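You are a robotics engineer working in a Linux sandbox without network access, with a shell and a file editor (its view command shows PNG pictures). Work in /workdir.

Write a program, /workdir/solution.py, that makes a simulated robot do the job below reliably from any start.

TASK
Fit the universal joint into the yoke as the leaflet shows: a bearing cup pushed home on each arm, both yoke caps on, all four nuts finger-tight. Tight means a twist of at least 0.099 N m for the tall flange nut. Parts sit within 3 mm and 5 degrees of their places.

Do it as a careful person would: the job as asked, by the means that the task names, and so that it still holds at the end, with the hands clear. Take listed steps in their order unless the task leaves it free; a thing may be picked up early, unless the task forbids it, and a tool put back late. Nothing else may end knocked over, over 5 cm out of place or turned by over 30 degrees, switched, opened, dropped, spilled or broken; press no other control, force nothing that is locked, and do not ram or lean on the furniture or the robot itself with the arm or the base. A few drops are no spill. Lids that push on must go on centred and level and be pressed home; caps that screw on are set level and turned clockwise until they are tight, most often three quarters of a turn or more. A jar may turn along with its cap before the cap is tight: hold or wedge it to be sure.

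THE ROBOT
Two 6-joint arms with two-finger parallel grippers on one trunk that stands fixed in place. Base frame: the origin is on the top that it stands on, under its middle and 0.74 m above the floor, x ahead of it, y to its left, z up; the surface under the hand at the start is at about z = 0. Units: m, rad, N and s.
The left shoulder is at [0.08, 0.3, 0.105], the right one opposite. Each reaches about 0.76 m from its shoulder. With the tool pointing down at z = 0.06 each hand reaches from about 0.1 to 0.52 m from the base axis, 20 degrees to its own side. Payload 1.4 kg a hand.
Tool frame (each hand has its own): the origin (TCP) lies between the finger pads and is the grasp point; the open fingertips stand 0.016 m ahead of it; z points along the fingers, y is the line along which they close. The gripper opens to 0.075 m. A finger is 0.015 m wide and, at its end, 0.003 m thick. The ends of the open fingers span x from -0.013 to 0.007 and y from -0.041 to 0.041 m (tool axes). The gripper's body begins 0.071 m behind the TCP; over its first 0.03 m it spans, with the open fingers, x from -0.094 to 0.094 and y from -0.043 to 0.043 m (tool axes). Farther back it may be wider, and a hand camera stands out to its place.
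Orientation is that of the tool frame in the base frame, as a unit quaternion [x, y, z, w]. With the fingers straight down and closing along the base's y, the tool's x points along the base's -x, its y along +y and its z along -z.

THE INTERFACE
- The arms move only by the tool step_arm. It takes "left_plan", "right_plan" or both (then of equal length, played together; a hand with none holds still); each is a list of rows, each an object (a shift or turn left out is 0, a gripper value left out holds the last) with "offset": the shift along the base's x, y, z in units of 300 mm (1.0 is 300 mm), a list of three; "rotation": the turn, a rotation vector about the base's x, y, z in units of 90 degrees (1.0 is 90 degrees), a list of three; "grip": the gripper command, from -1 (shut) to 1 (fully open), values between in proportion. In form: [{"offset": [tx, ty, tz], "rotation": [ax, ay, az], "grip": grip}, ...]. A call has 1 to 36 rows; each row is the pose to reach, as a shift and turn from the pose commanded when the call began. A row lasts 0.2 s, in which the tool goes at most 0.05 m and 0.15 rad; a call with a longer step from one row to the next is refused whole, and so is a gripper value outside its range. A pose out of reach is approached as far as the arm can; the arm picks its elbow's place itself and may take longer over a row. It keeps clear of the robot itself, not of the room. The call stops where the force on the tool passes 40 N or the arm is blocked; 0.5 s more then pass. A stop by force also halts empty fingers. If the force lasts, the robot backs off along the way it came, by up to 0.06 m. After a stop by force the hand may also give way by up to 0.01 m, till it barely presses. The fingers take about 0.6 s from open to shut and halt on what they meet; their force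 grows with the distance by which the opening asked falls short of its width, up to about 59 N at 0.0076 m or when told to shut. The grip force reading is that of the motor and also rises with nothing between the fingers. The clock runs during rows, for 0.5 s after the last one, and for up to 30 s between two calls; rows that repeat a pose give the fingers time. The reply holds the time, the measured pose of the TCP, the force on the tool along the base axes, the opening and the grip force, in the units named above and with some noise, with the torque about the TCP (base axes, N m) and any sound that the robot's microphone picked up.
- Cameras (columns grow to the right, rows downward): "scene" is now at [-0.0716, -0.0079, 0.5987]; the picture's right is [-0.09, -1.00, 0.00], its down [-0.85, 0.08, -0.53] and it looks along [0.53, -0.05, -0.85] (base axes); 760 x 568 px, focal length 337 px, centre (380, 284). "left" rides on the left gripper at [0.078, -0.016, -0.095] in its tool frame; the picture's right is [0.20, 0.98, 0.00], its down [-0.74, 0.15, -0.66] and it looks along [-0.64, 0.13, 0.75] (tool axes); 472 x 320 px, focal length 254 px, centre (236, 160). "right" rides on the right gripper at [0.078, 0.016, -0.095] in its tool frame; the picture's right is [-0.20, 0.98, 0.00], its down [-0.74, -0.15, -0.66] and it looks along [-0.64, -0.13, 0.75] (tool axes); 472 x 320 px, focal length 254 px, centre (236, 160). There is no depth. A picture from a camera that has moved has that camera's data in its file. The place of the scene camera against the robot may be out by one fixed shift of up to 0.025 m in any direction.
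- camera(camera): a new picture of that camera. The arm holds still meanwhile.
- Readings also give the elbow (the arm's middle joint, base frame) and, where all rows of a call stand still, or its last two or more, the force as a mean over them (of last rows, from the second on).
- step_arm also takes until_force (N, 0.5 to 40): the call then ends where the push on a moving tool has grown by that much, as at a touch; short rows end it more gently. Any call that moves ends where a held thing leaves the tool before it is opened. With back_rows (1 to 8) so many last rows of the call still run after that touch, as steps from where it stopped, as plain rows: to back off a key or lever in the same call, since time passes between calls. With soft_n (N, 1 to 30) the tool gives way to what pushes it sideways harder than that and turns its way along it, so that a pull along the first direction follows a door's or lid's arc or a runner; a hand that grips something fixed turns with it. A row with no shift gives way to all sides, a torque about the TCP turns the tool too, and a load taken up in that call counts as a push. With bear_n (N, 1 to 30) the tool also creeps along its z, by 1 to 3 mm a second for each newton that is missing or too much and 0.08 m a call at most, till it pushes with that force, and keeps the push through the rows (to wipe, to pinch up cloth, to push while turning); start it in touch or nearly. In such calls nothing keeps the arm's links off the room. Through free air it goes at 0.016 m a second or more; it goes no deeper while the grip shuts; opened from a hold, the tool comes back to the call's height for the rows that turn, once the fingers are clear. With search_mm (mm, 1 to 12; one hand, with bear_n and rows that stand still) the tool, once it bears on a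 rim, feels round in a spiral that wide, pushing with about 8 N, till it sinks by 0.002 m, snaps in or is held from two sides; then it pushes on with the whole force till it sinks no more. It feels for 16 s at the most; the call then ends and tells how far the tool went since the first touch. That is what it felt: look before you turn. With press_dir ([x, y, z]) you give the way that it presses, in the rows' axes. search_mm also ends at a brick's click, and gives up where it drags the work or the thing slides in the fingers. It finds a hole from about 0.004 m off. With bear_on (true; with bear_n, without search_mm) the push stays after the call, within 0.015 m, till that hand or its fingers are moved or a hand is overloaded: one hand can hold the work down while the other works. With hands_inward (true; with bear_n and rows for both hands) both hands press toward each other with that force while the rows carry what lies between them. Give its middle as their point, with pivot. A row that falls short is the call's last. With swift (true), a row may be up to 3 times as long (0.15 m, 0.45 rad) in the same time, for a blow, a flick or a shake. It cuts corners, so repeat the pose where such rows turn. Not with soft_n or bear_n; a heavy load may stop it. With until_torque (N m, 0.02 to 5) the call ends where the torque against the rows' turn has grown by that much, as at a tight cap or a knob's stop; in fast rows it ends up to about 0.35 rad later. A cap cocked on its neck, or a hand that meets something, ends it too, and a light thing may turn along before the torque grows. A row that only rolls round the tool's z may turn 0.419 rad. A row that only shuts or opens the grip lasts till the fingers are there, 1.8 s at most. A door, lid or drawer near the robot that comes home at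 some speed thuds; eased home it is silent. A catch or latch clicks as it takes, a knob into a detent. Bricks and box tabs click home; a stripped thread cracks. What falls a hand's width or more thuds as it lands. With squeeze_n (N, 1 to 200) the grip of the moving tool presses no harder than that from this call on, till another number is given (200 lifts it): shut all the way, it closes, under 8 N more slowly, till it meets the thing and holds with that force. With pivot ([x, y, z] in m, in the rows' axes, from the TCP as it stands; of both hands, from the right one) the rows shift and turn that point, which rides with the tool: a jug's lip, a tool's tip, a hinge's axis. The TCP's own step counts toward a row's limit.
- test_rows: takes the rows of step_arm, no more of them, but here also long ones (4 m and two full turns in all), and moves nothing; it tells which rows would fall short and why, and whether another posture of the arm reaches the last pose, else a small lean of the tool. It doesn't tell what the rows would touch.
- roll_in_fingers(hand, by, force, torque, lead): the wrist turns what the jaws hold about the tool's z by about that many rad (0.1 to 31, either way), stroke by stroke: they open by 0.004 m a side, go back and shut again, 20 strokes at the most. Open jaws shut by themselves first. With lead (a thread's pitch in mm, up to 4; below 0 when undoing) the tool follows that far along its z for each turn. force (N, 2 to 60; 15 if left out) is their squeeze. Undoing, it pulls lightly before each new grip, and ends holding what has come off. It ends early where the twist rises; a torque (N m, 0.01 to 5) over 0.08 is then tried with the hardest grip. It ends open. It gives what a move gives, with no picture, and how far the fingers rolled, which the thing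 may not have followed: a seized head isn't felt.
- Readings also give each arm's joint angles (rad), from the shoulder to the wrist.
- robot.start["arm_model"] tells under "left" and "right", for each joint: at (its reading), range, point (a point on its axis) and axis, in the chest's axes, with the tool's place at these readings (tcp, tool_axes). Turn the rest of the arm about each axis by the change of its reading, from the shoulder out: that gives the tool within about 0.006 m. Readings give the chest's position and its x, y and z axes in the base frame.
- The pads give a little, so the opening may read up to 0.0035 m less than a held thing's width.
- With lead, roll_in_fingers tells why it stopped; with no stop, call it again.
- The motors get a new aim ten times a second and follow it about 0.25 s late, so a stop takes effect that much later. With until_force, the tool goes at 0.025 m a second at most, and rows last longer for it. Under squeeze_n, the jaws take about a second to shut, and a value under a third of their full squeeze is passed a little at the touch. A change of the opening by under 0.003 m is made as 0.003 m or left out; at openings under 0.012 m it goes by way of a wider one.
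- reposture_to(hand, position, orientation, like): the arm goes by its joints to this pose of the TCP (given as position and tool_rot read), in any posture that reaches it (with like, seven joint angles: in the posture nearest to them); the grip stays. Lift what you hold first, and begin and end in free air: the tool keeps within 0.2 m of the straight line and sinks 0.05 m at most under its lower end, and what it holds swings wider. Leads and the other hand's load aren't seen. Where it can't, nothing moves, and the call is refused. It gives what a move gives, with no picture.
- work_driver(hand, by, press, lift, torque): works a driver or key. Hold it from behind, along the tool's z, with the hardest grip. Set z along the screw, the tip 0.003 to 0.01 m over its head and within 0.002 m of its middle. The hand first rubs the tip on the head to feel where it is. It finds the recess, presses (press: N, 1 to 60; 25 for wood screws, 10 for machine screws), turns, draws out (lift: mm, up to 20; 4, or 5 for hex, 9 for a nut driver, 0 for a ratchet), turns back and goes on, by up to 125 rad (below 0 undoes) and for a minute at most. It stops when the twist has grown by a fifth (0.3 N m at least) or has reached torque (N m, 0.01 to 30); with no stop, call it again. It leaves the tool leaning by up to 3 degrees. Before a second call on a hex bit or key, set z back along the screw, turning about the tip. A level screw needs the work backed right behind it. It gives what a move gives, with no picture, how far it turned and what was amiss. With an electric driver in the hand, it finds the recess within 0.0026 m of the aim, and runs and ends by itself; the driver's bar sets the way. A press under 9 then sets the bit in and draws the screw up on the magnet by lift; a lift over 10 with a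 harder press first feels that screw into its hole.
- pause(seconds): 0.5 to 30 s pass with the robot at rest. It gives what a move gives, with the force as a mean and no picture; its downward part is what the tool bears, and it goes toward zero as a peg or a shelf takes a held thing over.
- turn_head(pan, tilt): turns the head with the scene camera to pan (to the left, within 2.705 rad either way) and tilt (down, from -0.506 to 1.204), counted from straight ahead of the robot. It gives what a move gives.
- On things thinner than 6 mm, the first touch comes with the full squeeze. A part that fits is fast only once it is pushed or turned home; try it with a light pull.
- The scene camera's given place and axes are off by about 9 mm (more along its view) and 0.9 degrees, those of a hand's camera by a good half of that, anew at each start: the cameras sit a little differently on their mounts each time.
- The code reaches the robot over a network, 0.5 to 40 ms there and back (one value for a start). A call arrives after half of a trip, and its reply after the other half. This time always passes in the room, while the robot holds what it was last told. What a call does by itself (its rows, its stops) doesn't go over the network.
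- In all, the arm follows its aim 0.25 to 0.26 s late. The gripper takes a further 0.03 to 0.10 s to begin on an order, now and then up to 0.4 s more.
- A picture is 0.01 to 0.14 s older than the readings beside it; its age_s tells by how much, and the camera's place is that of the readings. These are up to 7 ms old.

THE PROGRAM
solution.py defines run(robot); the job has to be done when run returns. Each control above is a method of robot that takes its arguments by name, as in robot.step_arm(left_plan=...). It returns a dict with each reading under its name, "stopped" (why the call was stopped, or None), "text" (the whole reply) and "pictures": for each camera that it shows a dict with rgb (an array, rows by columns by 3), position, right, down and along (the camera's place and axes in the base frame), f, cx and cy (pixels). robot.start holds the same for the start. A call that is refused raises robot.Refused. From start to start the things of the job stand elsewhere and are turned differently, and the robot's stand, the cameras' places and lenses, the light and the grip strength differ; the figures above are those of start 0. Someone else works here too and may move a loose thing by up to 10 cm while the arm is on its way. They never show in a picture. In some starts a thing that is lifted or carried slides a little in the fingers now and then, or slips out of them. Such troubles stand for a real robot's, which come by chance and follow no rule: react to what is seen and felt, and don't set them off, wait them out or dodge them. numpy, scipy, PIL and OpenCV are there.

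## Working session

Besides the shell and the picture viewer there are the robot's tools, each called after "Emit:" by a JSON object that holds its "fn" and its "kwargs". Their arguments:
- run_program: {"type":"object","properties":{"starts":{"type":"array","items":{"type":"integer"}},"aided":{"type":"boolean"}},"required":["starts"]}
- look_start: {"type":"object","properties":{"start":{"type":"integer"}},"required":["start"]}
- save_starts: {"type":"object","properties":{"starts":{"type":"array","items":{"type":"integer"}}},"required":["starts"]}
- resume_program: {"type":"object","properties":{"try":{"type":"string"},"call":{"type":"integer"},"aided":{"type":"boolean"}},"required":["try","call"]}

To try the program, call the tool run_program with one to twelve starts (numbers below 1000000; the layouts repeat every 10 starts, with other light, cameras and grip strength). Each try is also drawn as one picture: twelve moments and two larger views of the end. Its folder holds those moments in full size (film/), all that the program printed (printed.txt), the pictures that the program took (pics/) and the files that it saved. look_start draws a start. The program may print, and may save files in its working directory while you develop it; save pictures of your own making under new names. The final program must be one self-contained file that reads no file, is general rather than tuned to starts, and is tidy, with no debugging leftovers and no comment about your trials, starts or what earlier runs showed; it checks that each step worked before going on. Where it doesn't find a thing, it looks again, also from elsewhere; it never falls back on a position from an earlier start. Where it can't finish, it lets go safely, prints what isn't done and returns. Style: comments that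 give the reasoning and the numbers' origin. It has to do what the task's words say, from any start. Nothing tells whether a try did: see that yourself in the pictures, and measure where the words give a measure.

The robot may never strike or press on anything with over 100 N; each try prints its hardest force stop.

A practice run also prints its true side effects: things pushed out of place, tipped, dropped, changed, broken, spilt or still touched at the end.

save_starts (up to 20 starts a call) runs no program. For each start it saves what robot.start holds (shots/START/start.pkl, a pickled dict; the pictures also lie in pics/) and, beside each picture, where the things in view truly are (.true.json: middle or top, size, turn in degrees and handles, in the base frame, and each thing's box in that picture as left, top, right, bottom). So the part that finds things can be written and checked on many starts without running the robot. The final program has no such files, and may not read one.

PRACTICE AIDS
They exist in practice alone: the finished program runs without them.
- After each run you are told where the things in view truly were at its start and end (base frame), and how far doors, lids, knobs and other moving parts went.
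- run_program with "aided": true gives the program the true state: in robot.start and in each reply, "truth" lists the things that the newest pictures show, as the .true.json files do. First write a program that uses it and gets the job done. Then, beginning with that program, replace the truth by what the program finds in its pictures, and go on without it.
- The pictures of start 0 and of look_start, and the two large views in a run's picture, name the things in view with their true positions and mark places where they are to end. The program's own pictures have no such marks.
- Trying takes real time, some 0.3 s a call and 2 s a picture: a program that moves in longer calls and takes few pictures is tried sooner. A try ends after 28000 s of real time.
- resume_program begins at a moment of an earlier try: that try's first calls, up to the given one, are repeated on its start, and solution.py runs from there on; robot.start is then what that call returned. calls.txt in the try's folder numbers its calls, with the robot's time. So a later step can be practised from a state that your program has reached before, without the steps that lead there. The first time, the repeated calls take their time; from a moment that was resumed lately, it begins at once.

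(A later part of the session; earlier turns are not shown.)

```bash
cd /workdir && cat src/kinds.py src/arm.py
```

```text
# ---------------------------------------------------------------- how the parts lie and are held

SIGHT = np.array([-0.6, 0, 0.8])        # from a hand's camera to its fingertips, in the tool's axes


def hanging(yaw, pitch=0.0):
    """Axes of a tool that points down, its camera looking toward yaw; pitch leans the fingers that way."""
    return turn(yaw * EZ) @ turn(-pitch * EY) @ np.diag([-1.0, 1, -1])


def finger_points(width):
    one = FINGER_SKIN + width / 2 * EY
    return np.vstack([one, one * [1, -1, 1]])


class Grasps:
    """Poses of the tool in a part's frame, the part's width between the pads, and what speaks against each."""

    def __init__(self, entries):
        self.poses, self.widths, self.costs = (np.array(column, float) for column in zip(*entries))

    def tilted(self, angle):
        """The same with the part turned about the line between the pads."""
        return Grasps(zip([spin(angle * T[:3, 1]) @ T for T in self.poses], self.widths, self.costs))


def pinches(yaw, contacts, pitches=range(0, 360, 10), spots=((0, 12), (3.5, 12.6), (-3.5, 12.6))):
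    """Tool poses that put a spot of the pads, 3 to 4 mm inside their edge, on a point of the part."""
    return [pose(np.array(contact) * MM - axes @ (x, 0, z) * MM, axes) for contact in contacts for x, z in spots
            for axes in (hanging(yaw * DEG, pitch * DEG) for pitch in pitches)]


def cup_grasps():
    """The pads touch a cup along a line, which has to be long enough even where the hand is a millimetre off.

    A cup that the camera sees end on shows poorly how it sits in the fingers.
    """
    line = np.outer(np.linspace(1 - CUP_HALF, CUP_HALF - CUP_SEAL, 65), EX) * MM       # a point each 0.2 mm
    for T in pinches(0, [(x, 0, 0) for x in (-6.3, -4.5, -2, 3)]):
        x, _, z = carry(inverse(T), line).T / MM
        covered = 0.2 * np.sum((np.abs(x) < 6) & (z < 14.8))
        if covered > 3.9:
            end_on = abs(T[0, :3] @ SIGHT) > math.cos(22 * DEG)
            yield T, 2 * CUP_RADIUS * MM, 6 / covered - 0.4 + 0.8 * end_on


def cap_grasps():
    """Across the bridge or a leg; or end to end, which leaves the fingers only 4 mm a side to spare.

    A cap that the camera sees end on, or that is held far from its middle, shows poorly how it sits.
    """
    for x, z, cost in ((0, 6.3, 0.0), (19, 3, 0.15), (-19, 3, 0.15)):
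        for T in pinches(0, [(x, 0, z)]):
            yield T, 16 * MM, cost + 1.2 * (T[0, :3] @ SIGHT) ** 8
    for T in pinches(90, [(0, 0, 0)]):
        yield T, 66 * MM, 0.8


def nut_grasps():
    """By two flats, or less well by two corners; 1.5 mm above the middle the tips stay off the flange."""
    for yaw, width, cost in ((0, 13, 0.0), (90, 15, 1.0)):
        for T in pinches(yaw, [(0, 0, 1.5)]):
            yield T, width * MM, cost + 0.3 * (1 + T[2, 2])


def spider_grasps():
    """Only a leaning pad's corner gets down to the hub between two arms. Held by an arm, it may droop."""
    for T in pinches(0, [(30, 0, 0)], spots=[(0, 11)]):
        yield T, 16 * MM, 2.0
    for pitch in (35, 40, 45):
        for T in pinches(45, [(-0.7, -0.7, 3)], [pitch], [(7, 15.8)]):
            yield T, 34 * MM, abs(pitch - 40) / 20


def pushes():
    """Poses of the shut fingers with their tips, and nothing else, against the plane x = 0 from behind."""
    skin = finger_points(0)
    for lean, azimuth, twist in grid((0, 20, 40, 55, 65, 80), range(0, 360, 30), range(0, 360, 30)) * DEG:
        axes = turn(azimuth * EX) @ hanging(0, math.pi / 2 - lean) @ turn(twist * EZ)
        points = skin @ axes.T
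        foremost = points[:, 0] > points[:, 0].max() - 0.5 * MM
        if skin[foremost, 2].min() > 15 * MM:
            yield pose(-points[foremost].mean(0), axes), 0.0, 0.0


class Kind:
    """A kind of part. Each rest is (turn vector in degrees, height in mm, degrees of yaw after which it repeats).

    Put down leaning by one of the tilts, half of what would topple it, it still falls on the face meant.
    """

    def __init__(self, name, shape, area, weight, symmetries, rests, tilts, grasps):
        self.name, self.shape, self.weight = name, shape, weight        # N, from its volume in steel
        self.area = area * MM * MM      # what it covers of the bench
        self.tilts = [0.0] + [sign * tilt * DEG for tilt in tilts for sign in (1, -1)]
        self.symmetries, self.grasps = np.array(symmetries), Grasps(grasps)
        self.rests = [(pose(height * MM * EZ, turn(np.array(vector) * DEG)), period * DEG) for vector, height, period in rests]

    def at_rest(self, place):
        """The rest on the bare bench that is nearest to a pose."""
        options = [(rest, place @ symmetry) for rest, _ in self.rests for symmetry in self.symmetries]
        rest, place = max(options, key=lambda option: option[0][2, :3] @ option[1][2, :3])
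        return lying_at(place[:3, 3] * [1, 1, 0], turn_vector(place[:3, :3] @ rest[:3, :3].T)[2]) @ rest


def turns_about(axis, count):
    return [spin(2 * math.pi * k / count * axis) for k in range(count)]


SPIDERS = Kind("spider", SPIDER, 2800, 2.8, [a @ b for a in turns_about(EZ, 4) for b in turns_about(EX, 2)],
               [((0, 0, 0), 12, 90)], [], spider_grasps())
CUPS = Kind("cup", CUP, 700, 0.5, turns_about(EX, 24),
            [((0, 0, 0), CUP_RADIUS, 360), ((0, -90, 0), CUP_HALF, 15), ((0, 90, 0), CUP_HALF, 15)], [17], cup_grasps())
CAPS = Kind("cap", CAP, 1700, 1.0, turns_about(EZ, 2),
            [((0, 0, 0), CAP_HEIGHT / 2, 180), ((180, 0, 0), CAP_HEIGHT / 2, 180), ((90, 0, 0), 8, 360)], [20], cap_grasps())
NUTS = Kind("nut", NUT, 280, 0.1, turns_about(EZ, 6),
            [((0, 0, 0), NUT_HEIGHT / 2, 60), ((180, 0, 0), NUT_HEIGHT / 2, 60), ((90, 0, 0), 7, 360)], [15, 28], nut_grasps())
KINDS, PUSHES = (SPIDERS, CAPS, CUPS, NUTS), Grasps(pushes())


# ---------------------------------------------------------------- arms

MOVING = [0, 1, 3, 4, 5, 6]     # the third of the seven joints listed is a dummy
UPRIGHT = np.array([0, 0, 0, 0, math.pi / 2, 0])    # the joints' readings with the arm straight up
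LIMIT_BERTH = 0.05              # rad kept from a joint's end: the arm's aim lies about that far off
SPRINGS = np.array([350, 350, 350, 11, 13, 8.0])    # N m a joint gives per rad that it lags
OPENING = 0.075


class Trouble(Exception):
    """A step did not go as planned."""


class DeadEnd(Exception):
    """Trying again would not help."""


def chained(points, axes, angles):
    """How each link of a chain moves when its joints turn by these angles."""
    cross, angles = np.cross(np.eye(3), axes[:, None]), np.asarray(angles)[..., None, None]
    turns = np.eye(3) + np.sin(angles) * cross + (1 - np.cos(angles)) * (cross @ cross)
    moves = np.zeros(turns.shape[:-2] + (4, 4))
    moves[..., :3, :3], moves[..., 3, 3] = turns, 1
    moves[..., :3, 3] = points - (turns @ points[..., None])[..., 0]
    for k in range(1, len(axes)):
        moves[..., k, :, :] = moves[..., k - 1, :, :] @ moves[..., k, :, :]
    return moves


class Chain:
    """An arm's geometry, from the robot's own description. All methods take many postures at once.

    Angles count from the upright arm. That lies in one plane, and its last two axes meet in the wrist.
    """

    AXES = np.array([EZ, EY, EY, EY, EX, EZ])

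    def __init__(self, model, chest):
        points, axes = np.array(model["point"])[MOVING] + chest, unit(np.array(model["axis"])[MOVING])
        moves = chained(points, axes, UPRIGHT - np.array(model["at"])[MOVING])
        self.signs = np.sign(((moves[:, :3, :3] @ axes[..., None])[..., 0] * self.AXES).sum(1))
        self.limits = np.sort(self.angles(np.array(model["range"]).T), axis=0)
        self.limits[0, 2] = 0.35        # at 0.24 rad the arm is straight, and small moves take the elbow far
        self.base = points[0] * [1, 1, 0]
        self.points = (np.array([carry(*pair) for pair in zip(moves, points)]) - self.base) * [1, 0, 1]
        self.points[4:] = self.points[5, 0], 0, self.points[4, 2]
        self.tip = pose((carry(moves[5], np.add(model["tcp"], chest)) - self.base) * [1, 0, 1])

    def angles(self, readings):
        return (np.asarray(readings)[..., MOVING] - UPRIGHT) * self.signs

    def hinges(self, joints):
        """A point of each joint's axis, the axes, and the tool's pose."""
        moves = chained(self.points, self.AXES, joints)
        moves[..., :3, 3] += self.base
        turns = moves[..., :3, :3]
        return ((turns @ self.points[..., None])[..., 0] + moves[..., :3, 3], (turns @ self.AXES[..., None])[..., 0],
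                moves[..., 5, :, :] @ self.tip)

    def tool(self, joints):
        return self.hinges(joints)[2]

    def planar(self):
        """Shoulder, upper arm, forearm and wrist link as complex numbers z + ix: a pitch multiplies them."""
        flat = self.points[1:5, 2] + 1j * self.points[1:5, 0]
        return flat[0], np.diff(flat)

    def levers(self, joints):
        """The moment of a unit weight at the wrist about each joint."""
        outward = (self.planar()[1] * np.exp(1j * np.cumsum(joints[..., 1:4], axis=-1))).imag
        levers = np.zeros(joints.shape)
        levers[..., 1:4] = np.cumsum(outward[..., ::-1], axis=-1)[..., ::-1]
        return levers

    def solve(self, places):
        """Joints for these tool poses, with the elbow up; NaN where the arm is too short."""
        places = np.asarray(places)
        axes = places[..., :3, :3]
        wrist = places[..., :3, 3] + axes @ (self.points[5] - self.tip[:3, 3]) - self.base
        bearing = np.arctan2(wrist[..., 1], wrist[..., 0])
        cos, sin = np.cos(bearing), np.sin(bearing)
        normal = cos[..., None] * axes[..., 1, :] - sin[..., None] * axes[..., 0, :]    # the plane's, in tool axes
        pitch = np.arctan2(cos * axes[..., 0, 2] + sin * axes[..., 1, 2], axes[..., 2, 2])
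        root, (upper, fore, last) = self.planar()
        span = wrist[..., 2] + 1j * np.hypot(wrist[..., 0], wrist[..., 1]) - root - last * np.exp(1j * pitch)
        with np.errstate(invalid="ignore"):
            elbow = np.arccos((abs(span) ** 2 - abs(upper) ** 2 - abs(fore) ** 2) / (2 * abs(upper * fore)))
            elbow -= np.angle(fore / upper)
            shoulder = np.angle(span / (upper + fore * np.exp(1j * elbow)))
            return np.stack([bearing, shoulder, elbow, wrap(pitch - shoulder - elbow),
                             -np.arcsin(normal[..., 2]), np.arctan2(normal[..., 0], normal[..., 1])], -1)


class Link:
    """The robot, and its newest readings."""

    def __init__(self, robot):
        self.robot, self.now = robot, dict(robot.start)

    def do(self, control, **arguments):
        try:
            reply = getattr(self.robot, control)(**arguments)
        except self.robot.Refused as refusal:
            raise Trouble(f"{control} was refused: {refusal}") from None
        self.now.update(reply)
        return reply


class Hand:
    """One arm with its gripper and camera. Poses in and out are true ones, not the motors' readings."""

    def __init__(self, link, side):
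        self.link, self.side = link, side
        self.chain = Chain(link.now["arm_model"][side], np.array(link.now["chest position"]))
        self.told_base = self.chain.base
        self.errors = np.zeros(12)      # each joint's offset, and its sag for each metre of lever
        self.play = np.zeros(6)         # what the last sighting showed beyond that, in the joints
        self.calibrated = False
        self.bench_tint = None
        self.grip, self.aim = 1.0, self.motors
        self.home = self.motors         # where it waits; at the start it stands clear of everything
        picture = Picture(link.now["pictures"][side])
        self.told_mount = inverse(self.read) @ picture.told
        self.mount, self.mount_share = self.told_mount, 0.6
        self.find_fingers(picture)

    def reading(self, name):
        return self.link.now[f"{self.side}_{name}"]

    @property
    def width(self):
        return self.reading("grip_width")

    @property
    def read(self):
        return pose(self.reading("position") + self.chain.base - self.told_base,
                    Rotation.from_quat(self.reading("tool_rot")).as_matrix())

    @property
    def motors(self):
        """The tool's pose is read more finely than the joints, so the joints are reckoned from it."""
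        rough, fine = self.chain.angles(self.reading("joint angles")), self.chain.solve(self.read)
        return fine if np.abs(fine - rough).max() < 0.05 else rough

    def bend(self, joints, errors=None):
        errors = self.errors if errors is None else errors
        return errors[:6] + errors[6:12] * self.chain.levers(joints)

    def from_motors(self, motors):
        return motors + self.bend(motors) + self.play

    def to_motors(self, joints):
        return joints - self.play - self.bend(joints - self.errors[:6])

    @property
    def joints(self):
        return self.from_motors(self.motors)

    @property
    def place(self):
        return self.chain.tool(self.joints)

    def margin(self, joints):
        """How far the motors stay from their limits; far below 0 where there is no posture."""
        with np.errstate(invalid="ignore"):
            motors = self.to_motors(joints)
        room = np.minimum(motors - self.chain.limits[0], self.chain.limits[1] - motors).min(-1)
        return np.nan_to_num(room, nan=-9.0)

    # ---- seeing

    def fingers(self):
        return [(FINGERS[side], pose(side * self.width / 2 * EY)) for side in (1, -1)]

    def find_fingers(self, picture):
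        """The fingers are in every picture: where they show tells how the camera truly sits."""
        picture = picture.seen_from(self.told_mount)
        starts = [pose(self.told_mount[:3, 2] * depth * MM) for depth in range(-12, 13, 4)]
        for _, start in picture.search(self.fingers(), starts, 26, level=False)[:4]:
            match = picture.fit(self.fingers(), start, np.eye(4), belief(4, 0.3), reaches=(6, 4, 3, 2, 2))
            if match.share > self.mount_share:
                self.mount, self.mount_share = inverse(match.place) @ self.told_mount, match.share

    def look(self, mend_mount=False):
        picture = Picture(self.link.do("camera", camera=self.side)["pictures"][self.side], self.bench_tint)
        if mend_mount:
            self.find_fingers(picture)
        self.bench_tint = picture.bench_tint
        picture.motors, picture.tool = self.motors, self.place
        picture.camera = picture.tool @ self.mount
        picture.in_front = [(shape, inverse(self.mount) @ T) for shape, T in self.fingers()]
        return picture

    def calibrate(self, target, sightings, known=None):
        """Fit the joints' errors and the base's place to sightings of a known pose.

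        Each sighting is (motors, that pose in the camera's frame). Gives how far each is then off.
        A hand that is known already tells where the trunk stands.
        """
        motors, seen = (np.array(column) for column in zip(*sightings))
        self.chain.base = self.told_base + (known.chain.base - known.told_base if known else 0)
        # Offsets of a few degrees, sag of about one, a camera known to a millimetre, and the
        # scene camera's error, which all places on the bench have in common.
        spreads = np.r_[np.full(12, 3 * DEG), np.full(3, 0.7 * MM), np.full(3, 0.3 * DEG), np.full(2, 0.003 if known else 0.015)]

        def misses(scaled):
            x = scaled * spreads
            places = self.chain.tool(motors + self.bend(motors, x)) @ nudged(self.mount, x[12:18]) @ seen
            shifts = places[:, :3, 3] + np.r_[x[18:], 0] - target[:3, 3]
            turns = turn_vector(places[:, :3, :3] @ target[:3, :3].T)
            return np.r_[shifts.ravel() / (0.6 * MM), turns.ravel() / (0.3 * DEG), scaled]

        fitted = least_squares(misses, np.zeros(20), loss="soft_l1", f_scale=2)
        x = fitted.x * spreads
        self.errors, self.play, self.chain.base = x[:12], np.zeros(6), self.chain.base + np.r_[x[18:], 0]
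        return np.linalg.norm(fitted.fun[:3 * len(motors)].reshape(-1, 3), axis=1) * 0.6 * MM

    def correct(self, picture, true, seen):
        """A fixed thing at its true pose showed as if at another: the hand is off by the difference."""
        shift = true @ inverse(seen)
        picture.tool, picture.camera = shift @ picture.tool, shift @ picture.camera
        joints = self.chain.solve(picture.tool)
        if np.isfinite(joints).all():
            self.play = joints - picture.motors - self.bend(picture.motors)

    # ---- its own room

    def body(self, width):
        """The gripper, the wrist and the camera as balls in the tool's frame: x, y, z, radius."""
        camera, stalk = self.mount[:3, 3] - 0.009 * self.mount[:3, 2], np.array([-0.014, 0, -0.125])
        groups = [(grid((-82, -44, -4), (-31, 0, 31), [-70]) * MM, 14),
                  (grid((-62, -30, -2), np.array([-1, 1]) * (width / 2 / MM + 14), [-60]) * MM, 13),
                  (grid([-44], [0], (-100, -135, -170, -205)) * MM, 36),
                  (np.linspace(stalk, camera, 4)[1:3], 11), ([camera], 20)]
        return np.vstack([np.c_[points, np.full(len(points), radius * MM)] for points, radius in groups])

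    def balls(self, joints, width=OPENING):
        """For each posture the centres of the hand's balls, then 7 of the forearm, then 4 of the upper arm; and radii.

        The forearm runs 60 mm beside the elbow, and the housing of the wrist's motor stands out by 110 mm.
        """
        points, axes, tools = self.chain.hinges(np.reshape(joints, (-1, 6)))
        body, (_, shoulder, elbow, end, wrist, _) = self.body(width), points.swapaxes(0, 1)
        corner = elbow + 0.17 * (end - elbow) - 0.2 * np.cross(axes[:, 2], end - elbow)
        links = [*(wrist - out * axes[:, 4] for out in (0.04, 0.083)), *np.linspace(corner, end, 5), *np.linspace(shoulder, elbow, 6)[2:]]
        return (np.concatenate([carry_each(tools, body[:, :3]), np.stack(links, 1)], 1),
                np.r_[body[:, 3], 0.032, 0.032, np.full(9, 0.043)])

    # ---- moving

    def aimed(self, pressing=True):
        return self.from_motors(self.aim) if pressing else self.joints

    def run(self, path, width=None, pressing=False, **options):
        """Send rows through these postures; gives why the move ended early, or None.

        Rows count from the arm's own aim, which lies a little off where it stands. In free air that
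        lag is kept, so each move takes out the miss of the one before. While pressing it must not
        add up, so then the rows count from the posture that was last aimed at.
        """
        if width is not None:
            self.grip = float(np.clip(2 * width / OPENING - 1, -1, 1))
        stations = [self.aim if pressing else self.motors]
        for motors in self.to_motors(np.array(path)):       # a row may go 0.05 m and 0.15 rad at most
            step = gap(*self.chain.tool([stations[-1], motors]))
            turning = max(size(step[3:]), abs(motors[5] - stations[-1][5]))
            count = 1 + int(max(size(step[:3]) / 0.044, turning / (0.4 if options.get("swift") else 0.14)))
            stations += list(np.linspace(stations[-1], motors, count + 1)[1:])
        for first in range(0, len(stations) - 1, 36):
            here, *places = self.chain.tool(stations[first:first + 37])
            rows = [{"offset": (step[:3] / 0.3).tolist(), "rotation": (step[3:] / (math.pi / 2)).tolist(),
                     "grip": self.grip} for step in (gap(here, there).round(7) for there in places)]
            reply = self.link.do("step_arm", **{self.side + "_plan": rows}, **options)
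            ending = reply["stopped"] or ("out of reach" if "out of reach" in reply["text"] else None)
            if ending:
                self.aim = self.motors
                return ending
        self.aim = stations[-1]
        return None

    def glide(self, *places, pace=0.012, rest=2, pressing=False, **options):
        """Go on straight lines through the poses, so far in a row, and rest for some rows."""
        poses, last = [], self.chain.tool(self.aimed(pressing))
        for place in places:
            step = gap(last, place)
            count = max(1, math.ceil(size(step[:3]) / pace), math.ceil(size(step[3:]) / 0.135))
            poses += [nudged(last, step * (k + 1) / count) for k in range(count)]
            last = place
        path = self.chain.solve(poses)
        if self.margin(path).min() < -0.02:
            raise Trouble("a straight move is out of reach")
        return self.run(list(path) + [path[-1]] * rest, pressing=pressing, **options)

    def open_to(self, width, **options):
        return self.run([self.aimed()], width, pressing=True, **options)

    def press(self, place, force, sway=np.zeros((2, 3)), pressing=True):
        """Go to a pose and press with the fingertips: aim beyond it by what each joint's spring needs for its share.

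        On the way the hand goes round an ellipse with the two half-axes of sway, which swells and dies away.
        """
        joints = self.chain.solve(place)
        if self.margin(joints) < -0.02:
            return "out of reach"
        points, axes, _ = self.chain.hinges(joints)
        aim = joints + np.cross(axes, carry(place, FINGER_SKIN[0] * EZ) - points) @ force / SPRINGS
        shares = np.linspace(0, 1, 21 if sway.any() else 6)[1:, None]
        offsets = np.c_[np.sin(5 * math.pi * shares), np.cos(5 * math.pi * shares)] @ sway * np.clip(5 * (1 - shares), 0, 1)
        swaying = np.nan_to_num(self.chain.solve([pose(offset) @ place for offset in offsets]) - joints)
        start = self.aimed(pressing)
        return self.run(list(start + np.minimum(1.3 * shares, 1) * (aim - start) + swaying) + [aim], pressing=pressing)
```

```bash
cd /workdir && cat src/job.py
```

```text
# ---------------------------------------------------------------- the job

NUT_HOME = 91.5 * MM        # the height of a nut's middle when it is down on the cap
NEARLY_HOME = NUT_HOME + 3 * MM     # pictures give that height to 1.5 mm; a crossed thread would jam 6 mm up
PITCH = 1.25 * MM           # of the M8 studs
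TIGHT = 0.15                # N m at which a stroke stops: half as much again as the task asks
ROUND_NUT = 0.022           # an opening that leaves 4 mm beside its corners
OVER_NUT = pose(0.014 * EZ)     # from a grip on a nut to where the tips are 6 mm above it


def plan_of_work(yoke):
    """The leaflet's steps: the spider, the cups in the saddles, the free cups, the caps, the nuts crosswise."""
    centre, circling, sideways = yoke @ AXIS, [1.5 * EX, 1.5 * EY], [2.7 * EY, 0 * EZ]
    yield Goal("the spider", SPIDERS, centre, EZ, lead=15, catch=2, shorts=[0], sway=circling)
    for k, arm in zip((0, 2, 1, 3), ("first saddle", "second saddle", "first free arm", "second free arm")):
        seat = centre @ spin(k * 90 * DEG * EZ) @ lying_at(32.3 * MM * EX, math.pi)
        catch, shorts = (8, [0, 3, 6]) if k % 2 else (11, [0, 3, 6, 9])
        yield Goal(f"the cup of the {arm}", CUPS, seat, -EX, lead=20, catch=catch, shorts=shorts, sway=sideways)
    for side, name in ((1, "first"), (-1, "second")):
        seat = centre @ lying_at(np.array([side * STUD_X, 0, CAP_HEIGHT / 2]) * MM, math.pi / 2)
        yield Goal(f"the {name} cap", CAPS, seat, EZ, lead=35, catch=12, shorts=[0, 3, 6], sway=circling)
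    for a, b, name in ((1, 1, "first"), (-1, -1, "second"), (1, -1, "third"), (-1, 1, "fourth")):
        seat = yoke @ pose(np.array([a * STUD_X, b * STUD_Y, STUD_TOP + 2]) * MM)      # where its thread takes
        yield Goal(f"the {name} nut", NUTS, seat, EZ, lead=8, catch=2.5, shorts=[0], sway=circling)


def in_pads(planned, place):
    """Between the pads a part can only slide and turn in their plane."""
    return nudged(planned, gap(planned, place) * [1, 0, 1, 0, 1, 0])


def apart(A, B, lever):
    """How far two poses differ, with a turn counted at the end of a lever."""
    return size(gap(A, B) * [1, 1, 1, lever, lever, lever])


class Fitter(Scout):
    """Brings the parts to their places."""

    def __init__(self, robot):
        super().__init__(robot)
        self.goals, self.steps, self.goal, self.planner = [], [], None, None
        self.hint = None        # near where the next part is to be looked for
        self.taken = None       # the pose in the hand that the held part was meant to have
        self.misfits = 0        # how often it would not go in

    # ---- measuring

    @property
    def seat(self):
        """A cup's place follows the spider, which has a millimetre of play; in a saddle it follows half way."""
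        goal, spider = self.goal, self.goals[0]
        if goal.kind is not CUPS:
            return goal.seat
        on_arm = spider.thing.place @ inverse(spider.seat) @ goal.seat
        in_saddle = abs(goal.seat[:3, 0] @ self.bench.yoke[:3, 0]) > 0.5
        place = goal.seat[:3, 3] + (on_arm - goal.seat)[:3, 3] * [1, 1, 0] * (0.5 if in_saddle else 1.0) + 0.3 * MM * EZ
        return pose(place, goal.seat[:3, :3] if in_saddle else lying_at(place, heading(on_arm[:3, 0]))[:3, :3])

    @property
    def way_out(self):
        return self.seat[:3, :3] @ self.goal.way_out

    def standing_out(self, place):
        return float((place - self.seat)[:3, 3] @ self.way_out)

    def follow_spider(self, picture):
        spider = self.goals[0]
        if self.goal.kind is CUPS and picture.tied:
            match = picture.fit(single(SPIDER), spider.thing.place, spider.seat, belief([1, 1, 0.3], [0.5, 0.5, 3]),
                                self.bench.assembly(spider.thing) + self.carried(picture))
            if match.share > 0.45 and match.count > 50:
                spider.thing.place = match.place

    def measure(self, picture, distances):
        """The pose of a part that is on its way in, about so far from its seat; None if it isn't there."""
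        goal, seat, along = self.goal, self.seat, np.abs(self.goal.way_out)
        pieces, others = single(goal.kind.shape), self.bench.assembly(goal.thing)
        firmness = belief(0.7 + 3 * along, 2 + 10 * along * (goal.kind is NUTS), seat[:3, :3])
        turns = (-20, 0, 20) if goal.kind is NUTS else (0,)
        starts = [seat @ pose(goal.way_out * distance) @ spin(angle * DEG * EZ) for distance in distances for angle in turns]
        matches = [picture.fit(pieces, start, start, firmness, others, reaches=(3, 2, 2))
                   for _, start in picture.search(pieces, starts, 2, others)[:3]]
        match = max(matches, key=lambda one: one.share, default=None)
        if match is None or match.count < 30:
            return None
        score = picture.slide(picture.template(pieces, match.place, others), 0)[0]
        merit = match.share - picture.shows_through(goal.kind.shape, match.place, others) + 2 * score
        return match.place if merit > 0.45 else None

    def check(self):
        """Look where the part truly is; gives how far it stands out. One that is not there is to be found anew."""
        goal, point, self.visits = self.goal, self.seat[:3, 3], []
        lowest = NUT_HOME - point[2] if goal.kind is NUTS else 0
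        for _ in range(4):
            picture = self.visit(point + 0.012 * EZ, goal.thing, self.way_out)
            if picture is None or not picture.tied:
                continue
            self.follow_spider(picture)
            place = self.measure(picture, np.arange(lowest, goal.lead, 1.5 * MM))
            if place is not None:
                goal.thing.place = place
                return self.standing_out(place)
        self.bench.fitted.remove(goal.thing)
        goal.thing, goal.pushes = None, 0
        self.lose_track(point)
        raise Trouble(f"{goal.name} is not in its place")

    def lose_track(self, point):
        self.hint = point * [1, 1, 0]
        self.bench.loose = [thing for thing in self.bench.loose if size((thing.place[:3, 3] - point)[:2]) > 0.02]
        self.bench.forget(point, 0.14)      # someone may have moved it by 0.1 m

    def confirm(self, picture, thing):
        """From over a part it shows best which way round it lies."""
        seen = self.bench.identify(picture, thing.place[:3, 3])
        if seen is None or size((seen.place - thing.place)[:2, 3]) > 0.015:
            return
        if seen.kind is not thing.kind or min(apart(thing.place, seen.place @ S, 0.03) for S in seen.kind.symmetries) > 0.025:
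            self.bench.loose.remove(thing)
            self.bench.enter(seen)
            raise Trouble(f"the {thing.kind.name} does not lie as it seemed to")

    def relocate(self, picture, thing, place, radius):
        """A loose part's pose as this picture has it, if it lies within so many metres of where it seemed to."""
        merit, match = self.bench.locate(picture, thing.kind, place, radius, spread=0.7 * radius / MM, tries=3)
        if merit < 0.85:
            self.lose_track(thing.place[:3, 3])
            self.bench.chart(picture)
            raise Trouble(f"the {thing.kind.name} is no longer where it was")
        thing.place = settled(match.place, thing.place)
        return match.place

    def watch(self):
        """A picture with a part in the hand: is it still there, and has it slid?"""
        hand, held = self.busy, self.held
        picture = self.look(hand)
        if hand.width < 0.006:
            self.note_loss(picture.tool @ held.place)
            raise Trouble(f"the {held.kind.name} has slipped out of the fingers")
        pieces, others, axes = single(held.kind.shape), self.bench.assembly(), picture.tool[:3, :3]
        expected, firmness = picture.tool @ in_pads(self.taken, held.place), belief([1.5, 0.3, 1.5], [0.7, 1.5, 0.7], axes)
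        match = picture.fit(pieces, expected, expected, firmness, others)
        if match.share < 0.7:
            starts = [nudged(expected, np.r_[axes[:, 2] * z, axes[:, 1] * angle * DEG])
                      for z in (-0.004, 0, 0.004, 0.008) for angle in range(-60, 61, 10)]
            for _, start in picture.search(pieces, starts, 10, others, level=False)[:4]:
                start = picture.tool @ in_pads(self.taken, inverse(picture.tool) @ start)
                other = picture.fit(pieces, start, start, firmness, others)
                match = other if other.share > match.share + 0.08 else match
        if match.share > 0.3:
            held.place = inverse(picture.tool) @ match.place
        self.follow_spider(picture)
        return picture

    def note_loss(self, place):
        """A part that is lost close to its seat may have stayed in it."""
        kind, self.held = self.held.kind, None
        offset = (place - self.seat)[:3, 3]
        if size(np.cross(offset, self.way_out)) < 0.006 and size(offset) < self.goal.lead + 0.012:
            self.goal.thing = Thing(kind, self.seat)
            self.bench.fitted.append(self.goal.thing)
        else:
            self.lose_track(place[:3, 3])

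    # ---- taking

    def withdraw(self, hand, distance=0.025):
        """Out along the fingers as far as the arm lets it, and a little up."""
        place = hand.chain.tool(hand.aimed())
        for share in (1, 0.5):
            away = pose(0.003 * EZ) @ place @ pose(-share * distance * EZ)
            if hand.margin(hand.chain.solve(away)) > 0:
                hand.glide(away, pressing=True, rest=1)
                return

    def pick(self):
        thing = self.find(self.goal.kind, self.hint)
        choice = self.planner.pick(thing)
        hand, planned = choice.hand, thing.place
        if not np.isfinite(choice.cost):
            self.lose_track(thing.place[:3, 3])
            raise Trouble(f"there is no way to take the {thing.kind.name}")
        if not hand.calibrated:
            self.planner = None
            return self.calibrate(hand)
        self.go(hand, HOVER @ thing.place @ choice.grasp, min(choice.width + SPARE, OPENING))
        picture = self.look(hand)
        self.confirm(picture, thing)
        place = self.relocate(picture, thing, planned, 0.02)
        if apart(planned, thing.place, 0.03) > 0.008:
            return self.bench.clear_round(thing)        # the grasp is to be chosen anew
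        for height in (0.012, 0, 0, 0, 0, 0):
            if hand.glide(pose(height * EZ) @ place @ choice.grasp, pace=0.01):
                self.withdraw(hand)
                raise Trouble("the fingers met something")
            place = self.relocate(self.look(hand), thing, place, 0.004)
            miss = (inverse(hand.place) @ place @ choice.grasp)[:3, 3]
            if size(miss * [1, 0.4, 1]) < 0.9 * MM:     # along y the pads centre the part
                break
        self.grip(hand, thing, choice.width)
        self.taken, self.misfits = inverse(choice.grasp), 0
        self.held = Thing(thing.kind, in_pads(self.taken, inverse(hand.place) @ place))
        self.bench.loose.remove(thing)
        hand.glide(HOVER @ hand.place, pace=0.008)

    def grip(self, hand, thing, width):
        """At 30 N the pads give by 0.3 to 1 mm. A wider reading means that they hold more, such as a cup's cradle."""
        hand.open_to(0, squeeze_n=30)
        if not -3.5 * MM < hand.width - width < (0 if thing.kind is CUPS else 2.2 * MM):
            hand.open_to(min(width + SPARE, OPENING))
            self.withdraw(hand)
            raise Trouble(f"the fingers did not close on the {thing.kind.name} as they should")
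        if thing.kind is not NUTS:
            hand.open_to(0, squeeze_n=50)

    # ---- putting

    def let_go(self, spare):
        """The wrist is soft and would spring up, so first the part's weight is handed over to what it rests on."""
        hand = self.busy
        hand.press(hand.place, -self.held.kind.weight * EZ)
        thing, self.held = Thing(self.held.kind, hand.place @ self.held.place), None
        hand.open_to(min(hand.width + spare + MM, OPENING))
        self.withdraw(hand)
        return thing

    def put(self, aside=False):
        """A part that twice would not go in is put down, to be looked at and taken anew."""
        self.watch()
        choice = self.planner.put(self.busy, inverse(self.held.place), self.busy.width + MM, aside or self.misfits > 1)
        if not np.isfinite(choice.cost):
            raise Trouble(f"there is no way to put the {self.held.kind.name} anywhere")
        (self.put_down if choice.short is None else self.insert)(choice)

    def has_slid(self, planned):
        return apart(planned, self.held.place, 0.025) > 0.003

    def put_down(self, choice):
        hand, planned = self.busy, self.held.place
        self.go(hand, HOVER @ choice.place @ inverse(planned))
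        self.watch()
        if self.has_slid(planned):
            return
        lowest = carry(choice.place, self.held.kind.shape.corners)[:, 2].min()
        for height in (0.006, -1.5 * MM):       # a little into the bench, so that it is sure to be down
            hand.glide(pose((height - lowest) * EZ) @ choice.place @ inverse(self.held.place), pace=0.008)
        thing = self.let_go(SPARE)
        thing.place = thing.kind.at_rest(thing.place)
        self.bench.enter(thing)
        self.hint = thing.place[:3, 3]

    def holding(self, choice, distance, aside):
        """The tool's pose with the part so far out of its seat, and a little aside."""
        return pose(self.way_out * distance + aside) @ self.seat @ choice.place @ inverse(self.held.place)

    def insert(self, choice):
        """Line the part up just outside its place and work it in. If it stays on a rim, try a millimetre aside."""
        goal, hand, planned = self.goal, self.busy, self.held.place
        self.go(hand, self.holding(choice, goal.lead + 0.008, 0))
        for aside in np.vstack([np.zeros(3), circle((0, 0, 0), self.way_out, MM, 4, arc=(-135, 225))]) + 0.7 * MM * EZ:
            if not self.line_up(choice, aside, planned):
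                return
            if self.work_in(choice, aside) < goal.catch:
                goal.thing = self.let_go(SLACK)
                goal.thing.place = goal.thing.place @ inverse(choice.place)
                return self.bench.fitted.append(goal.thing)
            hand.glide(self.holding(choice, goal.lead + 0.007, aside), pace=0.008, pressing=True)
        self.misfits += 1
        raise Trouble(f"{goal.name} does not go in")

    def line_up(self, choice, aside, planned):
        """By sight, and along the way in, so that the joints' friction acts as it will later. False if the part slid."""
        tied = self.watch().tied
        for distance in (0.004, 0.002, 0, 0, 0):
            if self.has_slid(planned):
                return False
            self.busy.glide(self.holding(choice, self.goal.lead + distance, aside), pace=0.008)
            picture = self.watch()
            tied |= picture.tied
            miss = gap(picture.tool @ self.held.place, self.holding(choice, self.goal.lead, aside) @ self.held.place)
            if distance == 0 and size(np.cross(miss[:3], self.way_out)) < 0.7 * MM and size(np.cross(miss[3:], self.way_out)) < 1.5 * DEG:
                break
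        if not tied:
            self.misfits += 1
            raise Trouble("the yoke does not show from here")
        return True

    def work_in(self, choice, aside):
        """Sway the part in, step by step; gives how far it then stands out.

        The wrist yields 2 to 5 mm to a newton, so where the part lags, some force is added.
        """
        goal, out, force = self.goal, self.goal.lead, 0
        for step in range(8):
            target = out - MM if force else max(out - max(6.5 * MM, goal.lead - out), choice.short - 2 * MM)
            sway = goal.sway @ self.seat[:3, :3].T * (1 + force / 8)
            ending = self.busy.press(self.holding(choice, target, aside), -force * self.way_out, sway, pressing=step > 0)
            before, out = out, self.standing_out(self.watch().tool @ self.held.place)
            stuck = before - out < MM if force else out - target > 2.5 * MM
            if ending or out < choice.short + 1.2 * MM or (stuck and (out < goal.catch or force == 4)):
                break
            force += 2 * stuck
        return out

    # ---- bringing home

    def push(self, force):
        """Push the part in with the tips of the shut fingers."""
        goal, out = self.goal, self.way_out
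        face = self.seat @ pose(goal.way_out * (goal.kind.shape.corners @ goal.way_out).max(),
                                turn(np.cross(goal.way_out, EX) * math.pi / 2))
        back = pose(out * (max(self.standing_out(goal.thing.place), 0) + 0.005))
        ends = face @ PUSHES.poses
        best = cheapest(Choice(cost + 0.5 * (hand is not self.busy) + 2 * (not hand.calibrated), hand, place=end)
                        for hand in self.hands
                        for cost, end in zip(self.room.risk(hand, np.array([ends, back @ ends]), 0.0, goal.thing).max(0), ends))
        hand = best.hand
        if not np.isfinite(best.cost):
            raise Trouble(f"the fingers can't get behind {goal.name}")
        if not hand.calibrated:
            return self.calibrate(hand)
        self.go(hand, pose(out * 0.004) @ back @ best.place, 0.0)
        self.look(hand)
        hand.glide(back @ best.place)
        if not hand.glide(best.place, pace=0.003, rest=0, pressing=True):
            hand.press(best.place, -out * force)
        hand.glide(back @ best.place, pace=0.005, rest=0, pressing=True)
        goal.pushes += 1
        goal.thing.place = self.seat

    def stroke(self, hand):
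        """The cost, the start and the length (rad) of the longest clear clockwise stroke from a grip on two flats."""
        nut, upright = self.goal.thing, pose((FINGER_SKIN[0, 2] - 1.7 * MM) * EZ, hanging(0))   # the tips 1.7 mm below its middle
        angles = np.arange(-12, 36) * 15 * DEG
        tools = np.array([nut.place @ spin(-angle * EZ) @ upright for angle in angles])
        risks = self.room.risk(hand, np.array([tools, OVER_NUT @ tools]), ROUND_NUT, nut).max(0)
        return cheapest(Choice(0.3 * risks[first:last + 1].max() + 6 / (last - first), hand, place=tools[first],
                               short=angles[last] - angles[first])
                        for first in range(0, 24, 4) for last in range(first + 3, first + 16))

    def note_nut(self, place):
        """On its stud a nut has only a height and a yaw."""
        self.goal.thing.place = lying_at([*self.goal.seat[:2, 3], place[2, 3]], heading(place[:3, 0]))

    def poise(self, hand):
        """Turn the open fingers back above the nut, and look how it stands. Gives the next stroke."""
        nut, stroke = self.goal.thing, self.stroke(hand)
        if np.isfinite(stroke.cost):
            hand.run([hand.chain.solve(OVER_NUT @ stroke.place)] * 3, swift=True)
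            match = self.look(hand).fit(single(NUT), nut.place, nut.place, belief([0.7, 0.7, 1.5], [1, 1, 10]), self.bench.assembly(nut))
            if match.share > 0.4:
                self.note_nut(match.place)
            stroke = self.stroke(hand)
        if not np.isfinite(stroke.cost):
            raise Trouble(f"there is no room to turn {self.goal.name}")
        return stroke

    def turn_nut(self, hand, stroke):
        """One stroke, from above the nut to above it. Gives how far it went, and whether the torque stopped it."""
        nut, turned, ending = self.goal.thing, 0.0, None
        hand.glide(OVER_NUT @ stroke.place, stroke.place, pace=0.007)
        if size((hand.place - stroke.place)[:3, 3]) < 3.5 * MM:     # else a finger stands on the nut
            hand.open_to(0, squeeze_n=30)
        if 11.5 * MM < hand.width < 15.5 * MM:                      # 13 mm over the flats, 15 over the corners
            sinking, before = 0.8 * MM + stroke.short / (2 * math.pi) * PITCH, hand.joints[5]
            path = [hand.chain.solve(nudged(stroke.place, -share * np.r_[sinking * EZ, stroke.short * EZ]))
                    for share in (0.25, 0.5, 0.75, 1, 1)]
            ending = hand.run(path, pressing=True, until_torque=TIGHT, swift=bool(nut.place[2, 3] > NEARLY_HOME))
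            turned = abs(hand.joints[5] - before)
            self.note_nut(nudged(nut.place, -turned * np.r_[PITCH / (2 * math.pi) * EZ, EZ]))
        hand.open_to(ROUND_NUT)
        hand.run([hand.chain.solve(OVER_NUT @ hand.chain.tool(hand.aimed()))] * 2, pressing=True)
        return turned, "torque" in (ending or "")

    def screw(self):
        """Turn the nut down stroke by stroke. It is tight when it is down and twice refuses the torque."""
        goal, nut = self.goal, self.goal.thing
        self.note_nut(nut.place)
        stroke = min(map(self.stroke, self.hands), key=lambda stroke: stroke.cost + (not stroke.hand.calibrated))
        hand, due, refusals, misses = stroke.hand, nut.place[2, 3], 0, 0
        if not np.isfinite(stroke.cost):
            raise Trouble(f"no hand can turn {goal.name}")
        if not hand.calibrated:
            return self.calibrate(hand)
        self.go(hand, OVER_NUT @ stroke.place, ROUND_NUT)
        stroke = self.poise(hand)
        while refusals < 2:
            if nut.place[2, 3] - due > 3 * MM or misses > 3:
                raise Trouble(f"{goal.name} does not follow the fingers")
            turned, refused = self.turn_nut(hand, stroke)
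            refusals = refusals + 1 if refused and turned < 12 * DEG else int(refused)
            due, misses = due - turned / (2 * math.pi) * PITCH, misses + (turned < 30 * DEG and not refused)
            stroke = self.poise(hand)
        if nut.place[2, 3] > NEARLY_HOME:
            raise Trouble(f"{goal.name} jams before it is down")
        self.settle(lying_at([*goal.seat[:2, 3], NUT_HOME], heading(nut.place[:3, 0])))

    def settle(self, place):
        self.goal.thing.place, self.goal.done = place, True
        self.bench.firm.append(self.goal.thing)

    def finish(self):
        goal, out = self.goal, self.check()
        if goal.kind is NUTS:
            self.screw()
        elif out < 1.5 * MM and goal.kind is CAPS:
            self.settle(goal.seat)
        elif out < 1.5 * MM and (goal.pushes or goal.kind is SPIDERS):
            goal.done = True
        elif goal.pushes < 5:
            self.push(8 + 4 * goal.pushes)
        else:
            raise DeadEnd(f"{goal.name} does not go home")

    # ---- the whole

    def achieve(self, goal):
        """Each step goes by what is in the hand and in the yoke, so after a trouble the work goes on from there."""
        self.goal, self.planner, self.hint, self.room.failures = goal, None, self.bench.yoke[:3, 3], []
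        goal.done, troubles = False, 0
        for _ in range(70):
            try:
                if goal.thing:
                    self.finish()
                else:
                    self.planner = self.planner or Planner(self.room, goal, self.seat)
                    (self.put if self.held else self.pick)()
                if goal.done:
                    return
            except Trouble as trouble:
                print(f"Working on {goal.name}: {trouble}.")
                troubles, self.planner = troubles + 1, None
                if troubles > 15:
                    break
                if self.errand:
                    self.room.failures.append(self.errand)
        raise DeadEnd(f"{goal.name} takes too many steps")

    def work(self):
        """Work on one cup may shift another, so they are looked at again before the caps hide them, and at the end."""
        if self.bench is None:
            self.survey()
            self.goals = list(plan_of_work(self.bench.yoke))
            self.steps = self.goals[:5] + self.goals[1:4] + self.goals[5:] + self.goals[3:5]
        while self.steps:
            self.achieve(self.steps[0])
            self.steps.pop(0)

    def leave(self):
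        """Put down what is in the hand, and get the hands clear."""
        for _ in range(6):
            try:
                if not self.held:
                    return self.park()
                self.planner = Planner(self.room, self.goal, self.seat)
                self.put(aside=True)
            except Trouble as trouble:
                print(f"Clearing up: {trouble}.")


def run(robot):
    fitter = Fitter(robot)
    try:
        fitter.work()
    except (Trouble, DeadEnd) as trouble:
        print(f"Stopped: {trouble}.")
    fitter.leave()
    missing = [goal.name for goal in fitter.goals if not goal.done] if fitter.goals else ["all of it"]
    print("Not done: " + ", ".join(missing) + "." if missing else "The joint is fitted and the nuts are tight.")
```

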